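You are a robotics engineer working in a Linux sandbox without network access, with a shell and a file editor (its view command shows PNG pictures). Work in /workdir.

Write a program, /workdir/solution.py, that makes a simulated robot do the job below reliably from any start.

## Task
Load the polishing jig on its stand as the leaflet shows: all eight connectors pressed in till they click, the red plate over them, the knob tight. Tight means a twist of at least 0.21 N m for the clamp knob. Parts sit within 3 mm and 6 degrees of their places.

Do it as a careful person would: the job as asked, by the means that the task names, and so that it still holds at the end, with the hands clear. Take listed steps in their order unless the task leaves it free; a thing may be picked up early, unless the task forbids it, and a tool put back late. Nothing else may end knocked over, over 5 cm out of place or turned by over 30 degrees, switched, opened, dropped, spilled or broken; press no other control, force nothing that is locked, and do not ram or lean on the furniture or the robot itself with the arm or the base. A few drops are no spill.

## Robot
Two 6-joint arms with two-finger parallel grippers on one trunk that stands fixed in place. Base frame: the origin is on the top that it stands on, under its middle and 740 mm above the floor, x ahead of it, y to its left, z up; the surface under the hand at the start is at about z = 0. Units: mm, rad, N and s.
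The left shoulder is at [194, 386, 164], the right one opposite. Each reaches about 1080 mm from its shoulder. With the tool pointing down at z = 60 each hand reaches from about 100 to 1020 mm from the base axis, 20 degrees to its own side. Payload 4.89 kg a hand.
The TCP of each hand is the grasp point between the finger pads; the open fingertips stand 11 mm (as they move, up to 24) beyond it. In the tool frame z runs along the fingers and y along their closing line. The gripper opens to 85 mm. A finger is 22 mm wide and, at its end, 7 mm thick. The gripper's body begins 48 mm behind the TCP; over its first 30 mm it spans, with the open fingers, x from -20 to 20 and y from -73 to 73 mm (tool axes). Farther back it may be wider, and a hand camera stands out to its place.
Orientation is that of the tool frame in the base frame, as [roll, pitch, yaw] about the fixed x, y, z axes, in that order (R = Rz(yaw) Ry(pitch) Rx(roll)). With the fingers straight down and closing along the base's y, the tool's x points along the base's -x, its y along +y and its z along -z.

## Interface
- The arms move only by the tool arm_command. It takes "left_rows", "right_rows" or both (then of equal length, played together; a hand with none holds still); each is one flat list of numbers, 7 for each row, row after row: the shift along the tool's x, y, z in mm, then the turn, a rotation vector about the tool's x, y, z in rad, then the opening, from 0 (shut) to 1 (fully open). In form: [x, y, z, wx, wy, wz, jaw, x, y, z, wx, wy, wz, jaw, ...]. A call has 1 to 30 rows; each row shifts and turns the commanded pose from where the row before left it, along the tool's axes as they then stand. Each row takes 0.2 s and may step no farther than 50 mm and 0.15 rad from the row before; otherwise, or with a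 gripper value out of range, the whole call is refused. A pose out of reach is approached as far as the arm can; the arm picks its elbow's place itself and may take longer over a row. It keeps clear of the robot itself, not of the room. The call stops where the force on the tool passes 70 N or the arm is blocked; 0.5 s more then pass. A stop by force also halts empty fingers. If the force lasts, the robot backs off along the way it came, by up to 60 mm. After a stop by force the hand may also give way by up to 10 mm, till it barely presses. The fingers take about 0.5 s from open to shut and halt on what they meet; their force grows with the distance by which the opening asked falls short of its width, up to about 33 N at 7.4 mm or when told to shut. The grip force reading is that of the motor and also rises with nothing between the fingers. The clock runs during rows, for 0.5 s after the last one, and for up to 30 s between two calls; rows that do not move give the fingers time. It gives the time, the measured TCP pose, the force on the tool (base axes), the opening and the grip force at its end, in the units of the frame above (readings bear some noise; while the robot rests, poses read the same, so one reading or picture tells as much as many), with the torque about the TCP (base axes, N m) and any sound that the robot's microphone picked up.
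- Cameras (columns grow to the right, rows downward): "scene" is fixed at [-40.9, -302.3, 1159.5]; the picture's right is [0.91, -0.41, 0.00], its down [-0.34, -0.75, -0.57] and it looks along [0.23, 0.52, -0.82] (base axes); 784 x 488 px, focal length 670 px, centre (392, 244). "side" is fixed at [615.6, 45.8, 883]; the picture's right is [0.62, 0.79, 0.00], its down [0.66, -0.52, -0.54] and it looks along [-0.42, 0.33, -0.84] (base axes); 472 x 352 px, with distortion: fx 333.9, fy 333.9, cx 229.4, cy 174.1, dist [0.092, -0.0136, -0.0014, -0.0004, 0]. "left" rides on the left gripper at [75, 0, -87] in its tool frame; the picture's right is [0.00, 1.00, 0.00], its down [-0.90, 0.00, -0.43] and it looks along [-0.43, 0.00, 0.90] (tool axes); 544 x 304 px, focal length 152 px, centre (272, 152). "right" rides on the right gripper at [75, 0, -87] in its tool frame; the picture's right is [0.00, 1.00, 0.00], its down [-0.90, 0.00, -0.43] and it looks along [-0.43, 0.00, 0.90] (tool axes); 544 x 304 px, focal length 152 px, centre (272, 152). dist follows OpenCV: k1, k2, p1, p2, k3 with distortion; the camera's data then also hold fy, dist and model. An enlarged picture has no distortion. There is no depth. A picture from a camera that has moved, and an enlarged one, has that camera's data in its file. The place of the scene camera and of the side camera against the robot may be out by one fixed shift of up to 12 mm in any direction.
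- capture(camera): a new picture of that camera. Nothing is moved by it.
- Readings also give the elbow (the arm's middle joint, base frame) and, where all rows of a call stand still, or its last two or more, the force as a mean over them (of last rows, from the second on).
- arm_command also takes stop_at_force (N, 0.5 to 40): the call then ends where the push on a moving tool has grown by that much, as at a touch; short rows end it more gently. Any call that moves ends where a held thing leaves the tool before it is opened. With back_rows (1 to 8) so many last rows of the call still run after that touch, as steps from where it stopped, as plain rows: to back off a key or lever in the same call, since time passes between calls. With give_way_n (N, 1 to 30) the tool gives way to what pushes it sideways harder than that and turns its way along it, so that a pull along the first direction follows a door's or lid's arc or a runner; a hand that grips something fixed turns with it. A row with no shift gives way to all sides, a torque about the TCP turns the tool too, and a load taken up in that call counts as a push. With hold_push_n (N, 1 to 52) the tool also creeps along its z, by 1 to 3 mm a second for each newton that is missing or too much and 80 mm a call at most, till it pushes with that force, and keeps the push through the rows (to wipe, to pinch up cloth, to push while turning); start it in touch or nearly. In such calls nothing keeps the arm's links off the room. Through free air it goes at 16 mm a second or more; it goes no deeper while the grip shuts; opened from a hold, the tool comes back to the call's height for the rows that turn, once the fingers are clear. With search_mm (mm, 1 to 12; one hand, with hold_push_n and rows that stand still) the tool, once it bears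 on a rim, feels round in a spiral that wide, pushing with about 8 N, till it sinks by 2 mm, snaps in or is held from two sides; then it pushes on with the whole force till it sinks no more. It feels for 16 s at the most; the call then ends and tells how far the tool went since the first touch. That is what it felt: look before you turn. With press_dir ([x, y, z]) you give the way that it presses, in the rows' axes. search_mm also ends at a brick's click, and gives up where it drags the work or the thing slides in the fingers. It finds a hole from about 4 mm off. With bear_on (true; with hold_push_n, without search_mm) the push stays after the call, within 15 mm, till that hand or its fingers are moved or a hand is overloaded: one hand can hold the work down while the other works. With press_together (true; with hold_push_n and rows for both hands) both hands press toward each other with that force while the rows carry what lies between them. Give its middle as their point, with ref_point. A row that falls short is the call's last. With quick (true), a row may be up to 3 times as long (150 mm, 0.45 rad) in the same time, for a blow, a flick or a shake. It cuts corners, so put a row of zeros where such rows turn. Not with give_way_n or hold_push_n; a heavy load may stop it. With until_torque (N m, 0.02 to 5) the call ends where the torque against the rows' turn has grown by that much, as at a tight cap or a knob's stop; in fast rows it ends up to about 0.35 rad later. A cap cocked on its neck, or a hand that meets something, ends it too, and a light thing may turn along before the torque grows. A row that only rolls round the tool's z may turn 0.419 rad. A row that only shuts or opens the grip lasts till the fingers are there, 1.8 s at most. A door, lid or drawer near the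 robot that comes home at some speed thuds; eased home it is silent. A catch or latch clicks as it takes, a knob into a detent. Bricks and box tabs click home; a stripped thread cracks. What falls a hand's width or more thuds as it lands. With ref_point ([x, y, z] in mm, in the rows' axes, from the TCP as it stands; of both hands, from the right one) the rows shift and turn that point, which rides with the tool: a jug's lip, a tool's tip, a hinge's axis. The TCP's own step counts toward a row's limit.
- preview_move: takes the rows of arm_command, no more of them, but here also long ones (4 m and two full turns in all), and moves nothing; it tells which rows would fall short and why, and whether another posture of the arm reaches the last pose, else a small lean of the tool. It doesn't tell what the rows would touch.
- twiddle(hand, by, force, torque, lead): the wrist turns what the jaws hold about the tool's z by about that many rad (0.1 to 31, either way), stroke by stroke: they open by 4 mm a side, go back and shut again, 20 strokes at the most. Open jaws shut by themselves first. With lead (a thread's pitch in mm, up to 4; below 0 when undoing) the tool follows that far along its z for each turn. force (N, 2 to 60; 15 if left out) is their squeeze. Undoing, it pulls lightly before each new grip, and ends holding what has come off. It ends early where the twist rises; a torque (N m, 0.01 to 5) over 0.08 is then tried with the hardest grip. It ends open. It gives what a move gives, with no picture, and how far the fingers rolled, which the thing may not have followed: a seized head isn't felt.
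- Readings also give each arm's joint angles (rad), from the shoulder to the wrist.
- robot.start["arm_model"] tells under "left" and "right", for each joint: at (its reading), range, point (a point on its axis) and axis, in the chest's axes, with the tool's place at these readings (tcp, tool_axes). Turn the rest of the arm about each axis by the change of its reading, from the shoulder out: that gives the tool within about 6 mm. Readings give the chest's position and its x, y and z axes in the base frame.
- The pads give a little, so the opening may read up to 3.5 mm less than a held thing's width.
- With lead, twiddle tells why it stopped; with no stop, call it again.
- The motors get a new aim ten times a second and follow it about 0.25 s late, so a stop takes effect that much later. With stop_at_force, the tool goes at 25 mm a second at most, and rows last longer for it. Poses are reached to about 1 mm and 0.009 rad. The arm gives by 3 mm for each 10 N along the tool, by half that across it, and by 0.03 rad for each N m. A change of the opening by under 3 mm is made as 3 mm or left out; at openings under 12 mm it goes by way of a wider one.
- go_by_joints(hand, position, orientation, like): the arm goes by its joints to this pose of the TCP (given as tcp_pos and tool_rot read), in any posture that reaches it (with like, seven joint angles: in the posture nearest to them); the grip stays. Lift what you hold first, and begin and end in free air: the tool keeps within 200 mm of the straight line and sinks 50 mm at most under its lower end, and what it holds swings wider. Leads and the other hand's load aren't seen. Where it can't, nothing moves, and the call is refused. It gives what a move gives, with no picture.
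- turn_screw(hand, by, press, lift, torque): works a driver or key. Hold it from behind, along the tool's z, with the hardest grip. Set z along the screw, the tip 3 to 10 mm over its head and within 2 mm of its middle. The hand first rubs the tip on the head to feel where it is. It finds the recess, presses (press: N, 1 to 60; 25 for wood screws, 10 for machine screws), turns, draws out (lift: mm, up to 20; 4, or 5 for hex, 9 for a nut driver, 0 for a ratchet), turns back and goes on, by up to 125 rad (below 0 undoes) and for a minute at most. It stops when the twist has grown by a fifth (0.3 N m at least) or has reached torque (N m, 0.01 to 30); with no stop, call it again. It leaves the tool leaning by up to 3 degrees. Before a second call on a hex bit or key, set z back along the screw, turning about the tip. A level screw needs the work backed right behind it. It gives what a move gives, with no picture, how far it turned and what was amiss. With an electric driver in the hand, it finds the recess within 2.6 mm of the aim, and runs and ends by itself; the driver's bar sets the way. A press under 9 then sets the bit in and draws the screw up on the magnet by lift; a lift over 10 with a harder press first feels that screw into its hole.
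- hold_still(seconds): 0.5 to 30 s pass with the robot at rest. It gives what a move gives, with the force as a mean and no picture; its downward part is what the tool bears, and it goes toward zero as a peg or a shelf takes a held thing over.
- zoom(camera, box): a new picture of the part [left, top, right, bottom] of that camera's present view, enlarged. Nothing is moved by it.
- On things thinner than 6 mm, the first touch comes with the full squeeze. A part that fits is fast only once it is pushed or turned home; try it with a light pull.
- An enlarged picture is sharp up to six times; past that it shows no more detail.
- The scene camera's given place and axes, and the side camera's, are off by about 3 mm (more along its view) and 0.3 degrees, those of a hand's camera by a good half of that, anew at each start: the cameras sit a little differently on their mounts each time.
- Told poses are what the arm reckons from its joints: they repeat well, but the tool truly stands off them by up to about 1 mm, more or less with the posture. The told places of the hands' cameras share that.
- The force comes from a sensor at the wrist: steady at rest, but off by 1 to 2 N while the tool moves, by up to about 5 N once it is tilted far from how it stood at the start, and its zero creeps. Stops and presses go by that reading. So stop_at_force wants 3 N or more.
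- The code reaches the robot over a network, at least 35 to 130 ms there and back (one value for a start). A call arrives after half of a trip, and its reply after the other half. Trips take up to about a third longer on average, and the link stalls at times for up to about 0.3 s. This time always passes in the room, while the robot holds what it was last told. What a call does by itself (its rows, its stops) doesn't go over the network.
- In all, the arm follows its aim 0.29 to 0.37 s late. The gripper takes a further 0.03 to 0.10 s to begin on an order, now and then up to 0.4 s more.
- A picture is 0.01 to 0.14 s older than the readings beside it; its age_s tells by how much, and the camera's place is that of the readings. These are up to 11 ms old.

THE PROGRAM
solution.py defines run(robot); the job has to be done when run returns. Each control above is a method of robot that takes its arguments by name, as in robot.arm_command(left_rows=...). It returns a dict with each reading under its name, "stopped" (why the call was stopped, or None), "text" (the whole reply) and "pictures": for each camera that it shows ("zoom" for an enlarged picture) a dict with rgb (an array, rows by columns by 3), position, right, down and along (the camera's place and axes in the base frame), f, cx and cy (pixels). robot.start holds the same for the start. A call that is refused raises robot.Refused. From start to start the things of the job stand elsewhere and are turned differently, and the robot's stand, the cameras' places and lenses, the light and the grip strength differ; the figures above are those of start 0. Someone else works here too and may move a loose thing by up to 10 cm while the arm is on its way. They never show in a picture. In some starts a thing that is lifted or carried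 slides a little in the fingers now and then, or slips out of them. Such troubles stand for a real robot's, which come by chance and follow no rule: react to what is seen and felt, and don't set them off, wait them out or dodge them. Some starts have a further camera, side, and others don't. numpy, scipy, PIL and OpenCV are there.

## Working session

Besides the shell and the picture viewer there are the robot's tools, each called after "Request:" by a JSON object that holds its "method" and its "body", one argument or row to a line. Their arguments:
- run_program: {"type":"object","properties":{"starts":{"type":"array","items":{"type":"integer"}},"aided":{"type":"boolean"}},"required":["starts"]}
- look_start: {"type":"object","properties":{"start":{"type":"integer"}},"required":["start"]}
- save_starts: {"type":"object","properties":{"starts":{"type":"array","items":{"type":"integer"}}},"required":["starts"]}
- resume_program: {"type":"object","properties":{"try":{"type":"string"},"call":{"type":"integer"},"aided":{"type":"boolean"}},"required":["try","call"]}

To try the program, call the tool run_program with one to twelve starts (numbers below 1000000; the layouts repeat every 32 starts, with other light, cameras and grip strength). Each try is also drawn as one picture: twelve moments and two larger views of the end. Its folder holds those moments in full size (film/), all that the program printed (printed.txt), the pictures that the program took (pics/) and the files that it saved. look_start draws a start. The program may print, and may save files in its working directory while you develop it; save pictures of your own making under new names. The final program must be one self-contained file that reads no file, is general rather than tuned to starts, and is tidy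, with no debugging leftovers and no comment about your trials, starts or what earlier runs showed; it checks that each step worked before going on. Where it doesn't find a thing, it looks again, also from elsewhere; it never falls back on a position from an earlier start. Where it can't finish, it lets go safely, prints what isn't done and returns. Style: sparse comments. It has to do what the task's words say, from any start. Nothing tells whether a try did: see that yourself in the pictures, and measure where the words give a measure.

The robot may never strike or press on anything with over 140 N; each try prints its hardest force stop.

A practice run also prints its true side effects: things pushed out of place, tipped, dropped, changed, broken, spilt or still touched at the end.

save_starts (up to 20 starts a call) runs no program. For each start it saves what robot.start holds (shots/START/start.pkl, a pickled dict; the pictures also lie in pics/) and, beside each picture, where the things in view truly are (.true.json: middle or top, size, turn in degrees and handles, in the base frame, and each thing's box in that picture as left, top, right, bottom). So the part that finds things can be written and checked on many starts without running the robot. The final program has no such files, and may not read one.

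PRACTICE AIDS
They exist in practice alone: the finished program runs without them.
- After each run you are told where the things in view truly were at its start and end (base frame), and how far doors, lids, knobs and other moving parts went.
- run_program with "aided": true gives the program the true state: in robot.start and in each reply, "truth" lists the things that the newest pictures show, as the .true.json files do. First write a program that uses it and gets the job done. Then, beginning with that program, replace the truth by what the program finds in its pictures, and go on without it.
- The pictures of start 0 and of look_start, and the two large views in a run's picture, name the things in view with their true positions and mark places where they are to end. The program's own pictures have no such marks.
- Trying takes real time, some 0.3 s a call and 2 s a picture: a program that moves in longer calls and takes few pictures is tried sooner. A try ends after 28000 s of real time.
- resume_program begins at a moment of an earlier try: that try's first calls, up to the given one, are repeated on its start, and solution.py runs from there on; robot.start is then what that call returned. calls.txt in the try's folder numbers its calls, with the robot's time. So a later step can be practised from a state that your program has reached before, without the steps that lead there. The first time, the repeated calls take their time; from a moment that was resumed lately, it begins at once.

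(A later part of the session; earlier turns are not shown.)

View /workdir/out/scenes0.png

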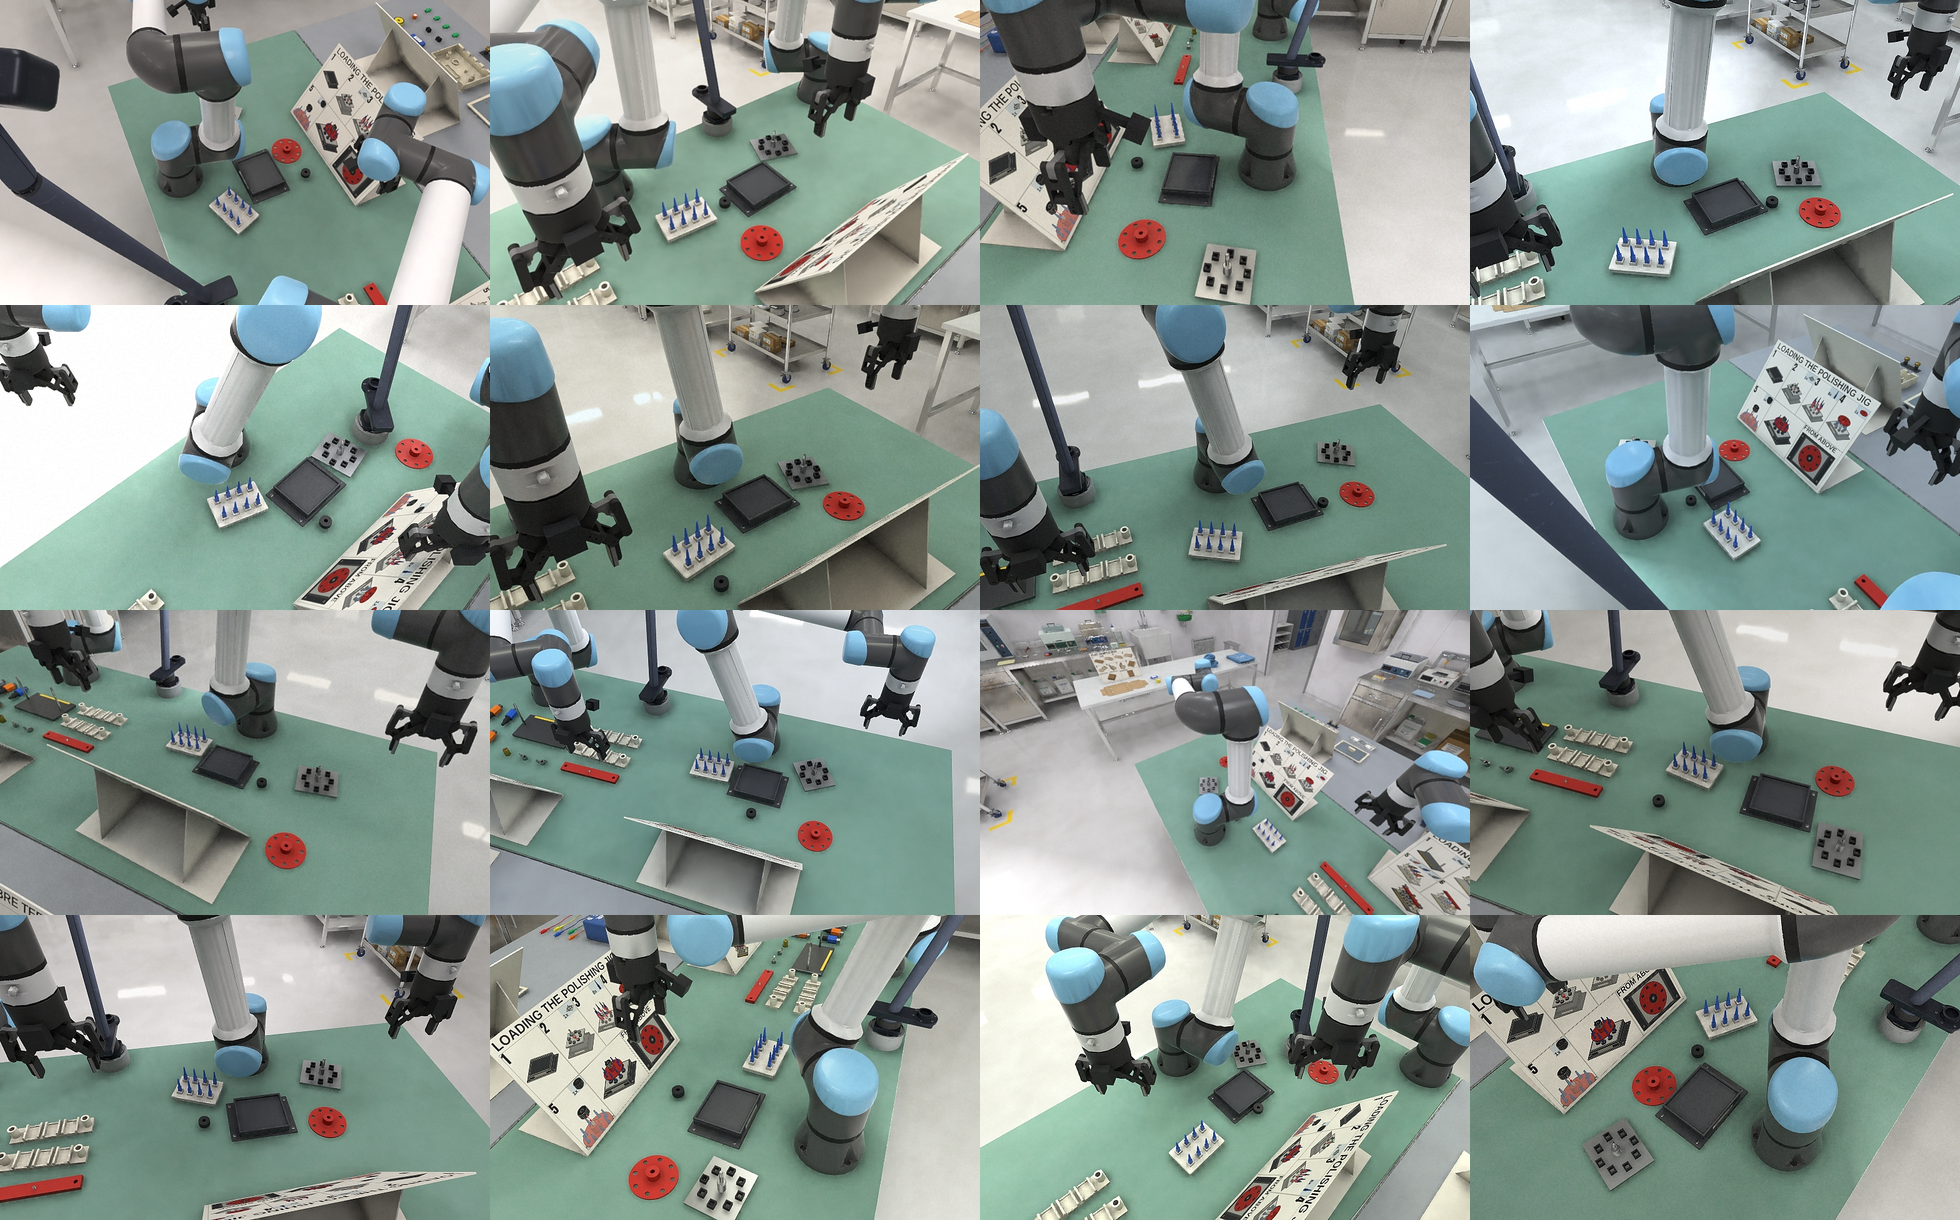

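View /workdir/out/scenes1.png

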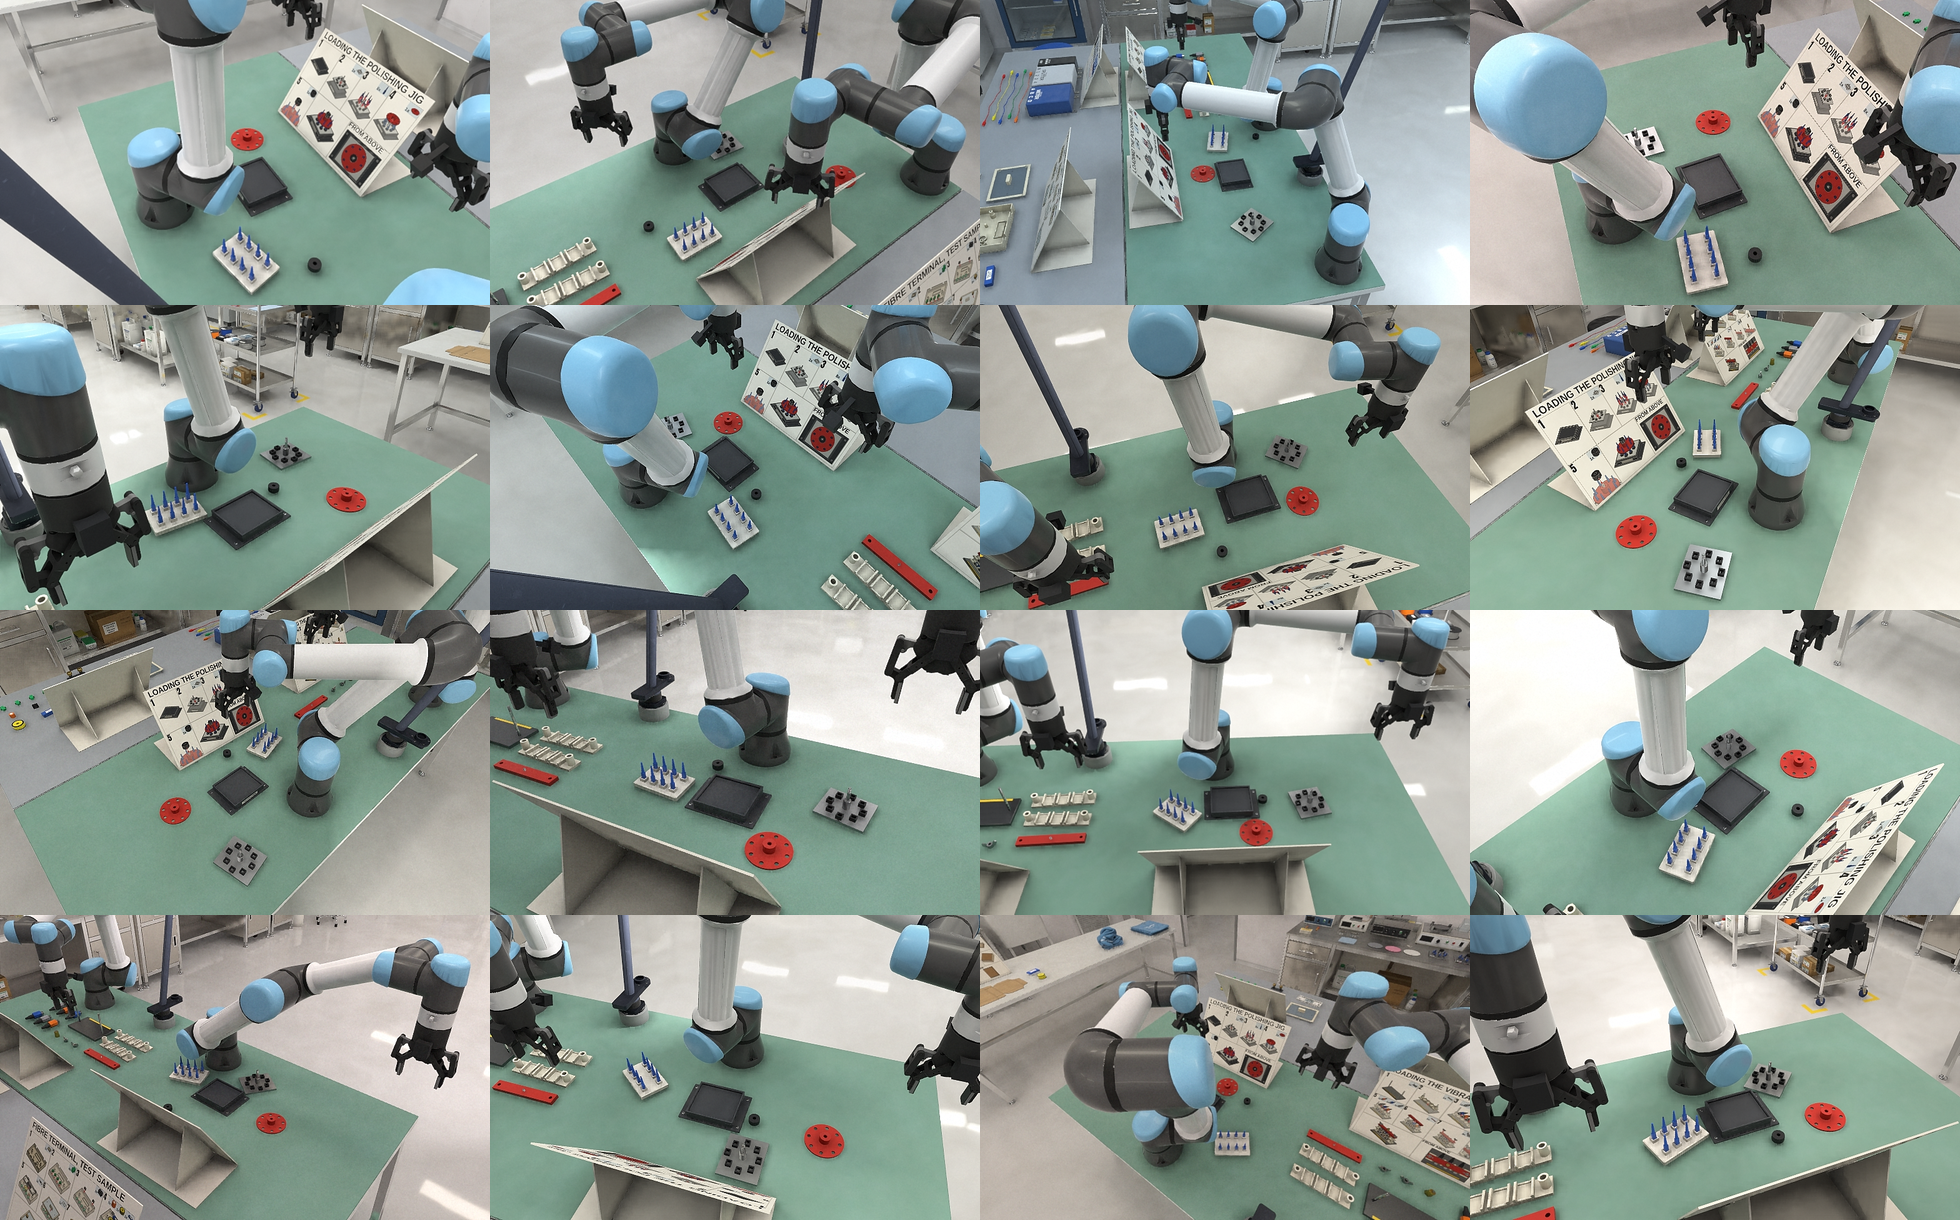

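```bash
cd /workdir; cat > solution.py <<'E'
import numpy as np
def run(robot):
    s=robot.start
    print([k for k in s])
    for t in s.get('truth',[]): print(t)
    r=robot.zoom(camera='scene',box=[440,30,760,320]); print(r['text']); print({k:(v if k!='rgb' else v.shape) for k,v in r['pictures']['zoom'].items()})
    for b in ([480,60,610,170],[560,90,690,200],[440,130,570,240],[510,170,660,310]):
        r=robot.zoom(camera='scene',box=b)
        print({k:(v if k!='rgb' else v.shape) for k,v in r['pictures']['zoom'].items()})
E
```

```text
(no output)
```

Request:
{"method": "run_program", "body": {
  "starts": [16],
  "aided": true
}}

```text
start 16: the program ran to its end; ended at 1 s after 5 calls; force stops 0; side effects: none; picture: runs/003_start16/film.png
truly, at the start (base frame, mm): eight-port jig middle [147.0, 633.0, 34.0], turned -25.0 degrees; hold-down plate middle [370.0, 547.0, 11.0], turned 65.0 degrees; clamp knob middle [293.0, 92.0, 10.0], turned -109.0 degrees; unpolished connector middle [128.0, 214.0, 44.0], turned -76.0 degrees; unpolished connector middle [135.0, 185.0, 44.0], turned -76.0 degrees; unpolished connector middle [143.0, 156.0, 44.0], turned -76.0 degrees; unpolished connector middle [150.0, 127.0, 44.0], turned -76.0 degrees; unpolished connector middle [175.0, 226.0, 44.0], turned -76.0 degrees; unpolished connector middle [182.0, 197.0, 44.0], turned -76.0 degrees; unpolished connector middle [189.0, 168.0, 44.0], turned -76.0 degrees; unpolished connector middle [196.0, 139.0, 44.0], turned -76.0 degrees; leaflet middle [621.0, 409.0, 133.0], turned -91.0 degrees; clamp bar middle [420.0, -175.0, 10.0], turned -89.0 degrees; plug saddle middle [340.0, -175.0, 18.0], turned -92.0 degrees; plug saddle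 middle [255.0, -175.0, 18.0], turned -88.0 degrees; connector holder middle [162.0, 176.0, 13.0], turned -76.0 degrees
truly, at the end (base frame, mm): eight-port jig middle [147.0, 633.0, 34.0], turned -25.0 degrees; hold-down plate middle [370.0, 547.0, 11.0], turned 65.0 degrees; clamp knob middle [293.0, 92.0, 10.0], turned -109.0 degrees; unpolished connector middle [128.0, 214.0, 44.0], turned -76.0 degrees; unpolished connector middle [135.0, 185.0, 44.0], turned -76.0 degrees; unpolished connector middle [143.0, 156.0, 44.0], turned -76.0 degrees; unpolished connector middle [150.0, 127.0, 44.0], turned -76.0 degrees; unpolished connector middle [175.0, 226.0, 44.0], turned -76.0 degrees; unpolished connector middle [182.0, 197.0, 44.0], turned -76.0 degrees; unpolished connector middle [189.0, 168.0, 44.0], turned -76.0 degrees; unpolished connector middle [196.0, 139.0, 44.0], turned -76.0 degrees; leaflet middle [621.0, 409.0, 133.0], turned -91.0 degrees; clamp bar middle [420.0, -175.0, 10.0], turned -89.0 degrees; plug saddle middle [340.0, -175.0, 18.0], turned -92.0 degrees; plug saddle middle [255.0, -175.0, 18.0], turned -88.0 degrees; connector holder middle [162.0, 176.0, 13.0], turned -76.0 degrees
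0, 'tilt': 0, 'foot_top_z': [16.0, 71.0]}
{'name': 'unpolished connector', 'centre': [182.0, 197.0, 44.0], 'size': [9.0, 8.0, 55.0], 'yaw': -76.0, 'tilt': 0, 'foot_top_z': [16.0, 71.0]}
{'name': 'unpolished connector', 'centre': [189.0, 168.0, 44.0], 'size': [9.0, 8.0, 55.0], 'yaw': -76.0, 'tilt': 0, 'foot_top_z': [16.0, 71.0]}
{'name': 'unpolished connector', 'centre': [196.0, 139.0, 44.0], 'size': [9.0, 8.0, 55.0], 'yaw': -76.0, 'tilt': 0, 'foot_top_z': [16.0, 71.0]}
{'name': 'leaflet', 'centre': [621.0, 409.0, 133.0], 'size': [420.0, 193.0, 265.0], 'yaw': -91.0, 'tilt': 0, 'foot_top_z': [0.0, 265.0]}
{'name': 'clamp bar', 'centre': [420.0, -175.0, 10.0], 'size': [200.0, 32.0, 19.0], 'yaw': -89.0, 'tilt': 0, 'foot_top_z': [0.0, 19.0]}
{'name': 'plug saddle', 'centre': [340.0, -175.0, 18.0], 'size': [200.0, 46.0, 36.0], 'yaw': -92.0, 'tilt': 0, 'foot_top_z': [0.0, 36.0]}
{'name': 'plug saddle', 'centre': [255.0, -175.0, 18.0], 'size': [200.0, 46.0, 36.0], 'yaw': -88.0, 'tilt': 0, 'foot_top_z': [0.0, 36.0]}
{'name': 'connector holder', 'centre': [162.0, 176.0, 13.0], 'size': [132.0, 88.0, 25.0], 'yaw': -76.0, 'tilt': 0, 'foot_top_z': [0.0, 25.0]}
1.68 times; it has an f, cx and cy of its own
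{'position': array([ -65.8, -215.9,  791.2]), 'right': array([ 0.8778, -0.479 ,  0.    ]), 'down': array([-0.3321, -0.6086, -0.7206]), 'along': array([ 0.3451,  0.6326, -0.6934]), 'f': 1024.9, 'cx': 124.4, 'cy': 360.1, 'age_s': 0.111, 'rgb': (488, 784, 3)}
{'position': array([ -65.8, -215.9,  791.2]), 'right': array([ 0.8778, -0.479 ,  0.    ]), 'down': array([-0.3321, -0.6086, -0.7206]), 'along': array([ 0.3451,  0.6326, -0.6934]), 'f': 2701.9, 'cx': -286.8, 'cy': 816.3, 'age_s': 0.107, 'rgb': (488, 784, 3)}
{'position': array([ -65.8, -215.9,  791.2]), 'right': array([ 0.8778, -0.479 ,  0.    ]), 'down': array([-0.3321, -0.6086, -0.7206]), 'along': array([ 0.3451,  0.6326, -0.6934]), 'f': 2701.9, 'cx': -641.7, 'cy': 683.2, 'age_s': 0.113, 'rgb': (488, 784, 3)}
{'position': array([ -65.8, -215.9,  791.2]), 'right': array([ 0.8778, -0.479 ,  0.    ]), 'down': array([-0.3321, -0.6086, -0.7206]), 'along': array([ 0.3451,  0.6326, -0.6934]), 'f': 2701.9, 'cx': -109.3, 'cy': 505.7, 'age_s': 0.119, 'rgb': (488, 784, 3)}
{'position': array([ -65.8, -215.9,  791.2]), 'right': array([ 0.8778, -0.479 ,  0.    ]), 'down': array([-0.3321, -0.6086, -0.7206]), 'along': array([ 0.3451,  0.6326, -0.6934]), 'f': 2122.9, 'cx': -280.7, 'cy': 257.9, 'age_s': 0.092, 'rgb': (488, 784, 3)}
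```

```bash
cd /workdir; ls -R runs/003_start16; head -c 2500 runs/003_start16/printed.txt; cat runs/003_start16/calls.txt
```

```text
runs/003_start16:
calls.txt
film
film.png
pics
printed.txt
solution.py

runs/003_start16/film:
00_0s.png
01_0s.png
02_0s.png
03_0s.png
04_0s.png
05_0s.png
06_1s.png
07_1s.png
08_1s.png
09_1s.png
10_1s.png
11_1s.png

runs/003_start16/pics:
000_left.json
000_left.png
000_right.json
000_right.png
000_scene.json
000_scene.png
000_side.json
000_side.png
001_zoom.json
001_zoom.png
002_zoom.json
002_zoom.png
003_zoom.json
003_zoom.png
004_zoom.json
004_zoom.png
005_zoom.json
005_zoom.png
['stopped', 'text', 'time', 'left_tcp_pos', 'left_tool_rot', 'left_force', 'left_ft_torque', 'left_opening', 'left_grasp_force', 'left_joint angles', 'left_elbow', 'right_tcp_pos', 'right_tool_rot', 'right_force', 'right_ft_torque', 'right_opening', 'right_grasp_force', 'right_joint angles', 'right_elbow', 'chest position', 'chest axes', 'truth', 'pictures', 'arm_model']
{'name': 'eight-port jig', 'centre': [147.0, 633.0, 34.0], 'size': [120.0, 104.0, 69.0], 'yaw': -25.0, 'tilt': 0, 'foot_top_z': [0.0, 69.0]}
{'name': 'hold-down plate', 'centre': [370.0, 547.0, 11.0], 'size': [102.0, 102.0, 22.0], 'yaw': 65.0, 'tilt': 0, 'foot_top_z': [0.0, 22.0]}
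{'name': 'clamp knob', 'centre': [293.0, 92.0, 10.0], 'size': [30.0, 30.0, 20.0], 'yaw': -109.0, 'tilt': 0, 'foot_top_z': [0.0, 20.0]}
{'name': 'unpolished connector', 'centre': [128.0, 214.0, 44.0], 'size': [9.0, 8.0, 55.0], 'yaw': -76.0, 'tilt': 0, 'foot_top_z': [16.0, 71.0]}
{'name': 'unpolished connector', 'centre': [135.0, 185.0, 44.0], 'size': [9.0, 8.0, 55.0], 'yaw': -76.0, 'tilt': 0, 'foot_top_z': [16.0, 71.0]}
{'name': 'unpolished connector', 'centre': [143.0, 156.0, 44.0], 'size': [9.0, 8.0, 55.0], 'yaw': -76.0, 'tilt': 0, 'foot_top_z': [16.0, 71.0]}
{'name': 'unpolished connector', 'centre': [150.0, 127.0, 44.0], 'size': [9.0, 8.0, 55.0], 'yaw': -76.0, 'tilt': 0, 'foot_top_z': [16.0, 71.0]}
{'name': 'unpolished connector', 'centre': [175.0, 226.0, 44.0], 'size': [9.0, 8.0, 55.0], 'yaw': -76.0, 'tilt': 0, 'foot_top_z': [16.0, 71.0]}
{'name': 'unpolished connector', 'centre': [182.0, 197.0, 44.0], 'size': [9.0, 8.0, 55.0], 'yaw': -76.0, 'tilt': 0, 'foot_top_z': [16.0, 71.0]}
{'name': 'unpolished connector', 'centre': [189.0, 168.0, 44.0], 'size': [9.0, 8.0, 55.0], 'yaw': -76.0, 'tilt': 0, 'foot_top_z': [16.0, 71.0]}
{'name': 'unpolished connector', 'centre': [196.0, 139.0, 44.0], 'size': [9.0, 8.0, 55.0], 'yaw': -76.0, 'tilt': 0, 'foot_top_z': [16.0, 71.0]}
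{'name': 'leaflet', 'centre': [621.0, 409.0, 133.0], 'size': [420.0, 193.0, 265.0], 'yaw': -91.0, 'tilt': 0, 'foot_top_z': [0.0, 265.0]}
{'name': 'clamp bar', 'centre': [420.0, -175.0, 10.0], 'size': [200.0, 32.0, 19.0], 'yaw': -89.0, 'tilt': 0, 'foot_top_z': [0.0, 19.0]}
{'name': 'plug saddle', 'centre': [340.0, -175.0, 18.0], 'size': [200.0, 46.0, 36.0], 'yaw': -92.0, 'tilt': 0, 'foot_top_z': [0.0, 36.0]}
{'name': 'plug saddle', 'centre': [255.0, -175.0, 18.0], 'size': [200.0, 46.0, 36.0], 'yaw': -88.0, 'tilt': 0, 'foot_top_z': [0.0, 36.0]}
{'name':1 0.1 s zoom
2 0.2 s zoom
3 0.4 s zoom
4 0.5 s zoom
5 0.7 s zoom
```

View /workdir/runs/003_start16/film.png

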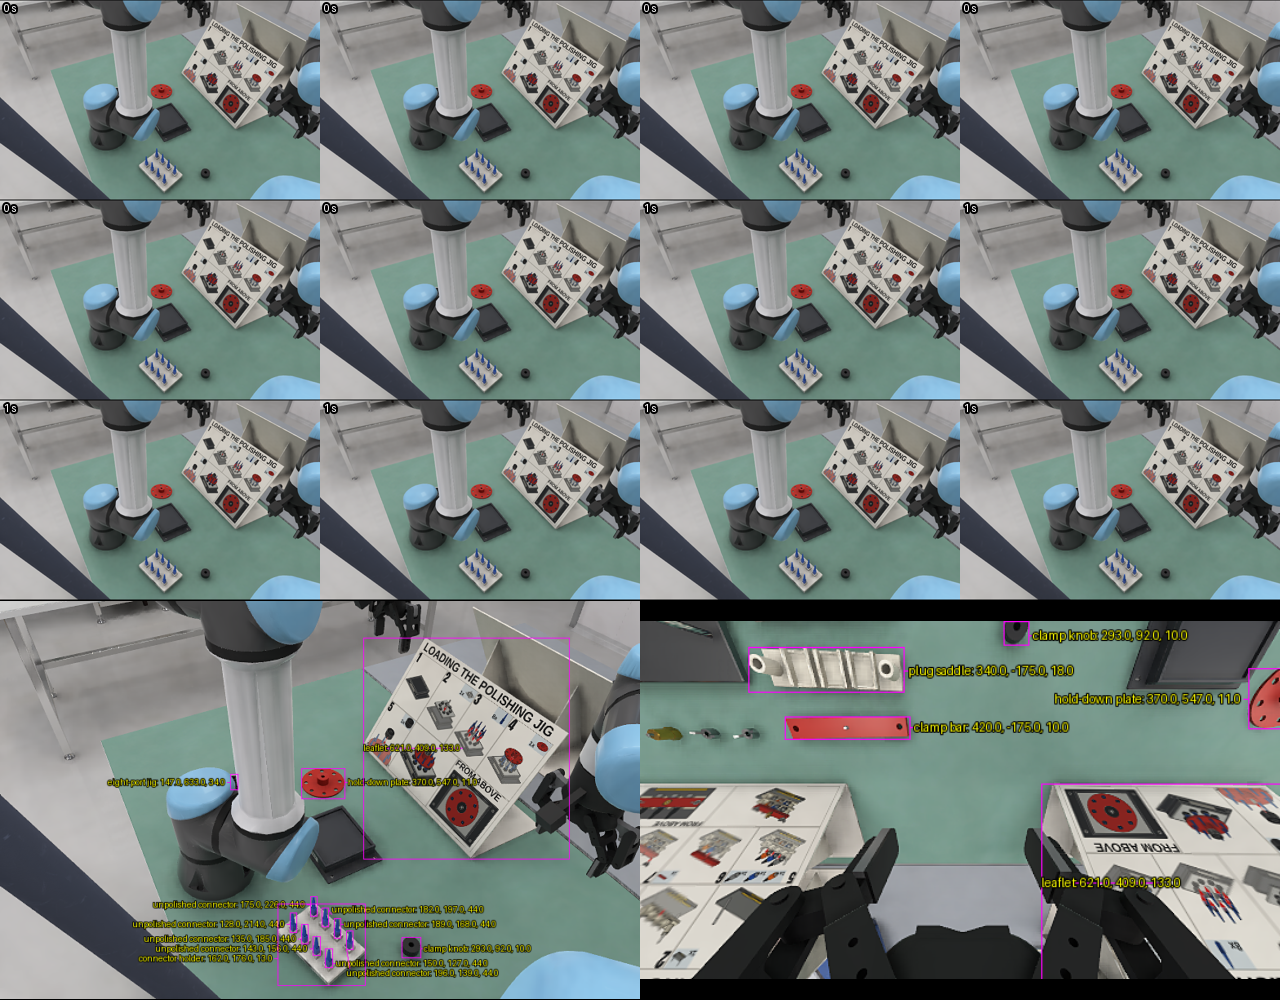

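```bash
cd /workdir; cat > tools/mont.py <<'E'
import sys
from PIL import Image
out,cols=sys.argv[1],int(sys.argv[2]); fs=sys.argv[3:]
sc=1.0
if fs[0].startswith('x'): sc=float(fs[0][1:]); fs=fs[1:]
ims=[Image.open(f).convert('RGB') for f in fs]
ims=[i.resize((int(i.width*sc),int(i.height*sc)),Image.LANCZOS) if sc!=1 else i for i in ims]
w=max(i.width for i in ims);h=max(i.height for i in ims)
W=Image.new('RGB',(w*cols,h*((len(ims)+cols-1)//cols)))
for k,i in enumerate(ims): W.paste(i,((k%cols)*w,(k//cols)*h))
W.save(out)
E
python3 tools/mont.py out/m.png 2 runs/003_start16/pics/00[2-5]_zoom.png
```

```text
(no output)
```

View /workdir/out/m.png

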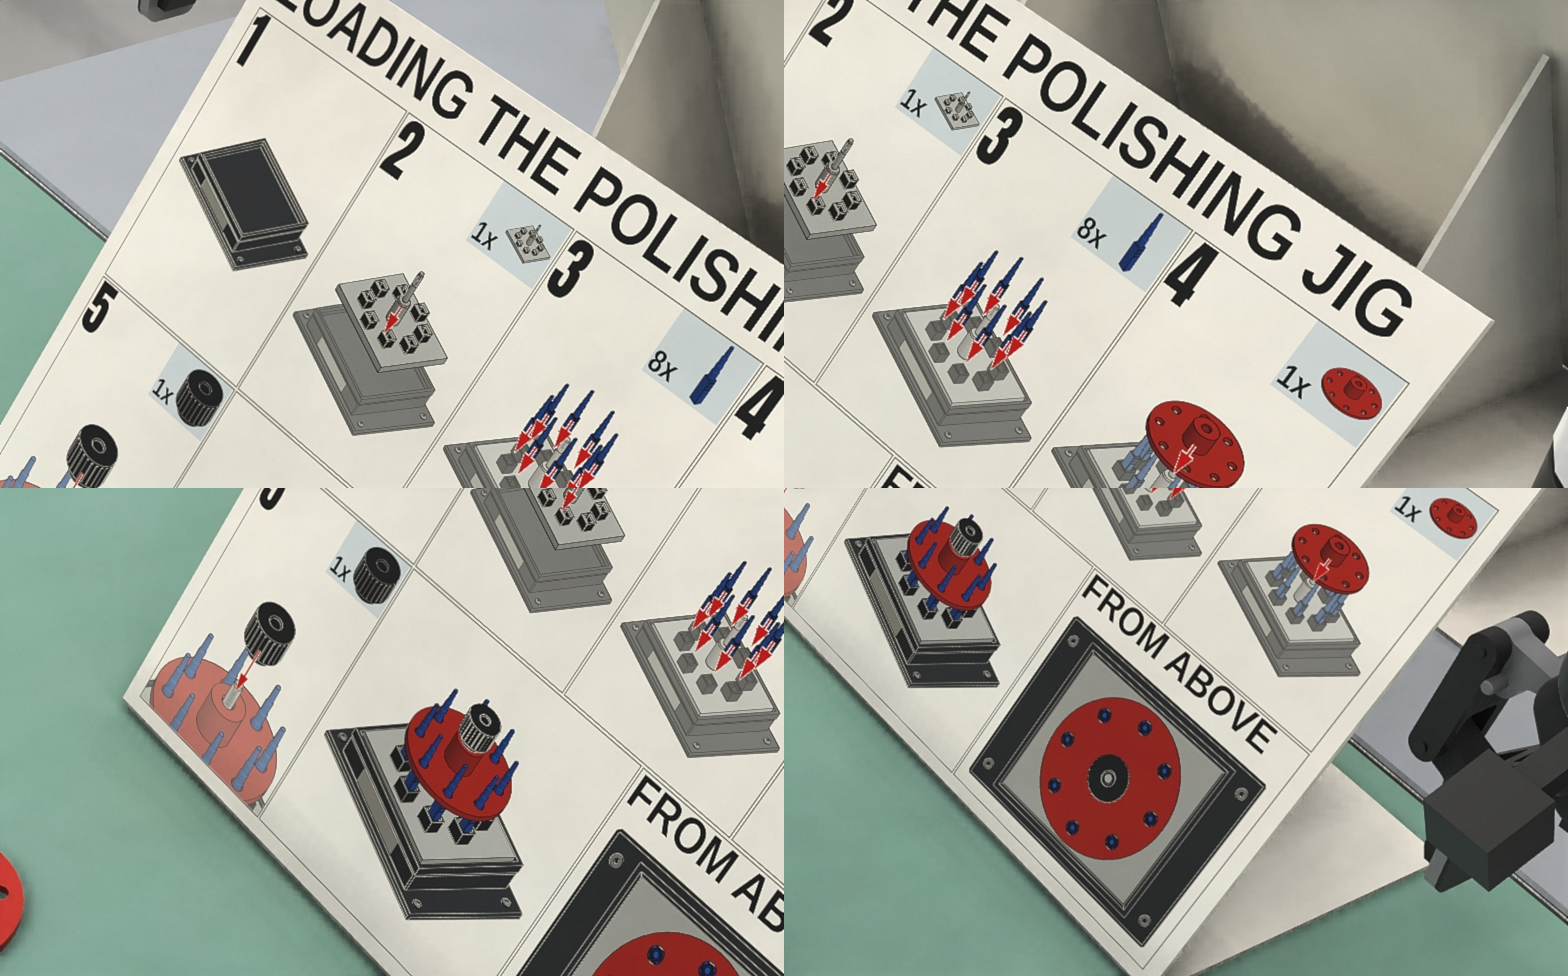

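```bash
cd /workdir; cat > tools/base.py <<'E'
import numpy as np, time
from scipy.spatial.transform import Rotation as Rot
def rpy(a): return Rot.from_euler('xyz',a).as_matrix()
def down(yaw): return rpy([np.pi,0,yaw])
class Arm:
    def __init__(s,robot,hand):
        s.robot,s.hand=robot,hand; s.jaw=min(1,robot.start[hand+'_opening']/85); s.take(robot.start)
    def take(s,r):
        s.last=r; s.p=np.array(r[s.hand+'_tcp_pos'],float); s.R=rpy(r[s.hand+'_tool_rot']); s.q=np.array(r[s.hand+'_joint angles']); s.f=np.array(r[s.hand+'_force']); s.w=r[s.hand+'_opening']
        return r
    def rows(s,p,R,step=40,turn=0.14,jaw=None,p0=None,R0=None):
        p0=s.p if p0 is None else p0; R0=s.R if R0 is None else R0
        rv=Rot.from_matrix(R0.T@R).as_rotvec(); d=np.array(p)-p0
        n=max(1,int(np.ceil(max(np.linalg.norm(d)/step,np.linalg.norm(rv)/turn))))
        out=[]
        for i in range(n):
            Ri=R0@Rot.from_rotvec(rv*i/n).as_matrix()
            out.append([*(Ri.T@d/n),*(rv/n),s.jaw if jaw is None else jaw])
        return out
    def play(s,rows,**k):
        for i in range(0,len(rows),30):
            r=s.take(s.robot.arm_command(**{s.hand+'_rows':[float(v) for x in rows[i:i+30] for v in x]},**k))
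            if r['stopped']: print('STOPPED',r['stopped']); break
        s.jaw=rows[-1][6]
        return r
    def go(s,p,R=None,step=40,turn=0.14,jaw=None,**k):
        R=s.R if R is None else R
        r=s.play(s.rows(p,R,step,turn,jaw),**k)
        print('go',np.round(p,1),'err',np.round(s.p-p,2),np.round(Rot.from_matrix(s.R@R.T).as_rotvec(),4),'q',s.q,'f',s.f,'t',r['time'])
        return r
    def preview(s,p,R):
        rows=s.rows(p,R,1e4,10)
        return s.robot.preview_move(**{s.hand+'_rows':[float(v) for x in rows for v in x]})
def project(c,P):
    d=np.asarray(P,float)-c['position']
    z=d@c['along']
    return np.stack([c['cx']+c['f']*(d@c['right'])/z,c['cy']+c['f']*(d@c['down'])/z],-1)
def zoom_at(robot,arm,P,half):
    C=arm.p+arm.R@[75,0,-87]
    c=dict(position=C,right=arm.R@[0,1,0],down=arm.R@[-0.9026,0,-0.4305],along=arm.R@[-0.4305,0,0.9026],f=151.7,cx=272,cy=152)
    u=project(c,P); h=half*151.7/((np.array(P)-C)@c['along'])
    box=[u[0]-h*544/304,u[1]-h,u[0]+h*544/304,u[1]+h]
    box=[int(round(min(max(b,0),m))) for b,m in zip(box,[544,304,544,304])]
    r=robot.zoom(camera=arm.hand,box=box); z=r['pictures']['zoom']
    print('zoom',box,z['rgb'].shape,z['f'],z['cx'],z['cy'])
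    return z
def things(r,name): return [t for t in r['truth'] if t['name']==name]
E
cat > exp1.py <<'E'
def run(robot):
    s=robot.start
    A=Arm(robot,'left')
    jig=np.array([228,702,10.]); 
    r=A.go([A.p[0],A.p[1],280],down(np.pi)); print(r['text']); print(r.keys(), list(r.get('pictures',{})))
    r=A.go([jig[0]+30,jig[1],130],down(np.pi))
    zoom_at(robot,A,jig,90); zoom_at(robot,A,jig+[0,0,30],45)
    zoom_at(robot,A,jig+[38,0,0],20)
    r=A.go([jig[0]-30,jig[1],110],down(np.pi))
    zoom_at(robot,A,jig+[0,0,30],55)
    r=A.go([374+30,670,100],down(np.pi))
    zoom_at(robot,A,[374,670,10],60)
    r=A.go([374-60,670,60],down(np.pi))
    zoom_at(robot,A,[374,670,10],50)
    r=A.go([299+30,577,90],down(np.pi))
    zoom_at(robot,A,[299,577,10],25)
    r=A.go([330,460,130],down(np.pi)); print(r['text'])
    zoom_at(robot,A,[290,460,20],100)
    r=A.go([350,234,130],down(np.pi)); print(r['text'])
    zoom_at(robot,A,[313,234,20],70)
    zoom_at(robot,A,[313,234,30],25)
    r=A.go([280,234,110],down(np.pi)); print(r['text'])
    zoom_at(robot,A,[313,234,40],50)
    zoom_at(robot,A,[313,234,40],25)
E
cat tools/base.py exp1.py > solution.py
```

```text
(no output)
```

Request:
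{"method": "run_program", "body": {
  "starts": [3],
  "aided": true
}}

```text
start 3: the program ran to its end; ended at 16 s after 21 calls; force stops 0; side effects: none; picture: runs/004_start3/film.png
truly, at the start (base frame, mm): eight-port jig middle [228.0, 702.0, 34.0], turned 64.0 degrees; hold-down plate middle [374.0, 670.0, 11.0], turned -83.0 degrees; clamp knob middle [299.0, 577.0, 10.0], turned 7.0 degrees; unpolished connector middle [317.0, 285.0, 44.0], turned -122.0 degrees; unpolished connector middle [301.0, 260.0, 44.0], turned -122.0 degrees; unpolished connector middle [285.0, 234.0, 44.0], turned -122.0 degrees; unpolished connector middle [269.0, 209.0, 44.0], turned -122.0 degrees; unpolished connector middle [357.0, 259.0, 44.0], turned -122.0 degrees; unpolished connector middle [341.0, 234.0, 44.0], turned -122.0 degrees; unpolished connector middle [325.0, 209.0, 44.0], turned -122.0 degrees; unpolished connector middle [309.0, 183.0, 44.0], turned -122.0 degrees; clamp bar middle [370.0, -75.0, 10.0], turned -89.0 degrees; plug saddle middle [290.0, -75.0, 18.0], turned -92.0 degrees; connector holder middle [313.0, 234.0, 13.0], turned -122.0 degrees; plug saddle middle [205.0, -75.0, 18.0], turned -88.0 degrees; leaflet middle [569.0, -320.0, 133.0], turned -90.0 degrees
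truly, at the end (base frame, mm): eight-port jig middle [228.0, 702.0, 34.0], turned 64.0 degrees; hold-down plate middle [374.0, 670.0, 11.0], turned -83.0 degrees; clamp knob middle [299.0, 577.0, 10.0], turned 7.0 degrees; unpolished connector middle [317.0, 285.0, 44.0], turned -122.0 degrees; unpolished connector middle [301.0, 260.0, 44.0], turned -122.0 degrees; unpolished connector middle [285.0, 234.0, 44.0], turned -122.0 degrees; unpolished connector middle [269.0, 209.0, 44.0], turned -122.0 degrees; unpolished connector middle [357.0, 259.0, 44.0], turned -122.0 degrees; unpolished connector middle [341.0, 234.0, 44.0], turned -122.0 degrees; unpolished connector middle [325.0, 209.0, 44.0], turned -122.0 degrees; unpolished connector middle [309.0, 183.0, 44.0], turned -122.0 degrees; connector holder middle [313.0, 234.0, 13.0], turned -122.0 degrees; clamp bar middle [370.0, -75.0, 10.0], turned -89.0 degrees; plug saddle middle [290.0, -75.0, 18.0], turned -92.0 degrees; plug saddle middle [205.0, -75.0, 18.0], turned -88.0 degrees; leaflet middle [566.0, 494.0, 133.0], turned -92.0 degrees
]
right_tcp_pos: [474.4, 20.3, 274.7]
right_tool_rot: [-3.142, 0.0, -3.142]
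right_force: [-0.3, -0.3, -0.1]
right_ft_torque: [0.04, -0.05, 0.0]
right_opening: 85.3
right_grasp_force: 0.0
right_joint angles: [0.592, 0.243, 0.0, 1.482, 1.724, 1.571, 0.592]
right_elbow: [140.8, -356.9, 577.0]
left joints allow a turn about the tool's z of: [2.269, -3.665]
chest position: [0.2, 0.1, 164.1]
chest axes: [[1.0, 0.0, 0.0], [0.0, 1.0, 0.0], [0.0, 0.0, 1.0]]
zoom [131, 31, 412, 188] (304, 544, 3) 293.8 273.0 234.3
go [350 234 130] err [ 0.2 -0.5  1.6] [0.0026 0.002  0.0006] q [ 0.173 -0.286  0.     2.386  2.098  1.573  0.175] f [ 0.3 -0.2 -0.1] t 14.4
time: 14.4
left_tcp_pos: [350.2, 233.5, 131.6]
left_tool_rot: [3.139, -0.002, -3.141]
left_force: [0.3, -0.2, -0.1]
left_ft_torque: [0.02, 0.05, 0.0]
left_opening: 85.3
left_grasp_force: 0.1
left_joint angles: [0.173, -0.286, 0.0, 2.386, 2.098, 1.573, 0.175]
left_elbow: [-59.1, 434.1, 571.8]
right_tcp_pos: [474.4, 20.2, 274.7]
right_tool_rot: [-3.142, 0.0, -3.142]
right_force: [0.0, 0.0, 0.2]
right_ft_torque: [0.0, 0.0, 0.0]
right_opening: 85.3
right_grasp_force: 0.0
right_joint angles: [0.592, 0.243, 0.0, 1.482, 1.724, 1.571, 0.593]
right_elbow: [140.8, -356.9, 577.0]
left joints allow a turn about the tool's z of: [3.142, -2.793]
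chest position: [0.2, 0.1, 164.1]
chest axes: [[1.0, 0.0, 0.0], [0.0, 1.0, 0.0], [0.0, 0.0, 1.0]]
zoom [175, 58, 369, 167] (304, 544, 3) 423.2 272.0 262.2
zoom [236, 94, 309, 134] (304, 544, 3) 1130.8 268.3 435.2
go [280 234 110] err [-0.5 -0.1 -0.4] [-0.0066 -0.      0.0016] q [ 0.211 -0.456  0.     2.545  2.091  1.564  0.213] f [ 0.4 -0.3  0.2] t 15.6
time: 15.6
left_tcp_pos: [279.5, 233.9, 109.6]
left_tool_rot: [-3.135, 0.0, -3.14]
left_force: [0.4, -0.3, 0.2]
left_ft_torque: [0.05, 0.07, 0.0]
left_opening: 85.3
left_grasp_force: 0.1
left_joint angles: [0.211, -0.456, 0.0, 2.545, 2.091, 1.564, 0.213]
left_elbow: [-124.0, 452.0, 546.1]
right_tcp_pos: [474.4, 20.4, 274.7]
right_tool_rot: [-3.142, 0.0, -3.142]
right_force: [0.2, -0.3, 0.0]
right_ft_torque: [0.04, 0.02, 0.0]
right_opening: 85.3
right_grasp_force: 0.0
right_joint angles: [0.592, 0.243, 0.0, 1.482, 1.724, 1.571, 0.592]
right_elbow: [140.8, -356.9, 577.0]
left joints allow a turn about the tool's z of: [3.142, -2.793]
chest position: [0.2, 0.1, 164.1]
chest axes: [[1.0, 0.0, 0.0], [0.0, 1.0, 0.0], [0.0, 0.0, 1.0]]
zoom [200, 136, 345, 217] (304, 544, 3) 569.3 270.1 60.1
zoom [236, 156, 308, 197] (304, 544, 3) 1125.1 272.0 -29.7
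```

```bash
cd /workdir; grep -E '^(go|zoom|dict_keys|STOP)' runs/004_start3/printed.txt | cut -c1-330; ls runs/004_start3/pics | grep png | tr '\n' ' '; python3 tools/mont.py out/m.png 3 x1.2 runs/004_start3/pics/*zoom.png
```

```text
go [350.4 897.7 280. ] err [-0.5  0.1 -0.4] [ 0.0006 -0.002  -0.0004] q [-1.269  0.133  0.     1.602  1.733  1.569 -1.267] f [ 0.1  0.1 -0.6] t 0.9
dict_keys(['stopped', 'text', 'time', 'left_tcp_pos', 'left_tool_rot', 'left_force', 'left_ft_torque', 'left_opening', 'left_grasp_force', 'left_joint angles', 'left_elbow', 'right_tcp_pos', 'right_tool_rot', 'right_force', 'right_ft_torque', 'right_opening', 'right_grasp_force', 'right_joint angles', 'right_elbow', "left joints
go [258. 702. 130.] err [0.  0.2 1.1] [ 0.0016 -0.003  -0.0004] q [-1.36  -0.29   0.     2.391  2.105  1.569 -1.36 ] f [ 0.5 -0.3  0.1] t 3.0
zoom [154, 50, 390, 182] (304, 544, 3) 349.5 272.0 234.9
zoom [204, 83, 340, 159] (304, 544, 3) 607.0 272.0 276.0
zoom [247, 128, 296, 155] (304, 544, 3) 1684.6 277.6 268.6
go [198. 702. 110.] err [-0.1 -0.8 -0.1] [-0.0056  0.007  -0.0006] q [-1.552 -0.349  0.     2.489  2.135  1.578 -1.552] f [ 0.6 -0.7  0.1] t 4.3
zoom [193, 130, 353, 219] (304, 544, 3) 515.9 268.6 75.5
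go [404 670 100] err [-0.3  0.7  0.3] [-0.0006  0.002   0.0006] q [-9.490e-01 -2.000e-03  0.000e+00  2.253e+00  2.250e+00  1.573e+00
zoom [181, 72, 362, 173] (304, 544, 3) 456.1 273.5 240.7
go [314 670  60] err [ 0.7 -0.5  0. ] [ 0.0046 -0.004  -0.0006] q [-1.161 -0.093  0.     2.48   2.395  1.569 -1.161] f [ 0.5 -0.3 -0.2] t 9.5
zoom [198, 162, 347, 246] (304, 544, 3) 549.1 270.2 -36.2
go [329 577  90] err [-0.1  0.3 -0.6] [0.0026 0.     0.0006] q [-0.974 -0.314  0.     2.532  2.22   1.571 -0.972] f [0.3 0.  0. ] t 10.8
zoom [232, 102, 312, 147] (304, 544, 3) 1025.1 272.0 337.8
go [330 460 130] err [0.7 0.5 0.9] [ 0.0026 -0.002   0.0016] q [-0.661 -0.55   0.     2.524  1.974  1.571 -0.66 ] f [ 0.3  0.1 -0.1] t 12.4
zoom [131, 31, 412, 188] (304, 544, 3) 293.8 273.0 234.3
go [350 234 130] err [ 0.2 -0.5  1.6] [0.0026 0.002  0.0006] q [ 0.173 -0.286  0.     2.386  2.098  1.573  0.175] f [ 0.3 -0.2 -0.1] t 14.4
zoom [175, 58, 369, 167] (304, 544, 3) 423.2 272.0 262.2
zoom [236, 94, 309, 134] (304, 544, 3) 1130.8 268.3 435.2
go [280 234 110] err [-0.5 -0.1 -0.4] [-0.0066 -0.      0.0016] q [ 0.211 -0.456  0.     2.545  2.091  1.564  0.213] f [ 0.4 -0.3  0.2] t 15.6
zoom [200, 136, 345, 217] (304, 544, 3) 569.3 270.1 60.1
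zoom [236, 156, 308, 197] (304, 544, 3) 1125.1 272.0 -29.7
000_left.png 000_right.png 000_scene.png 000_side.png 003_zoom.png 004_zoom.png 005_zoom.png 007_zoom.png 010_zoom.png 012_zoom.png 014_zoom.png 017_zoom.png 019_zoom.png 020_zoom.png 022_zoom.png 023_zoom.png 
```

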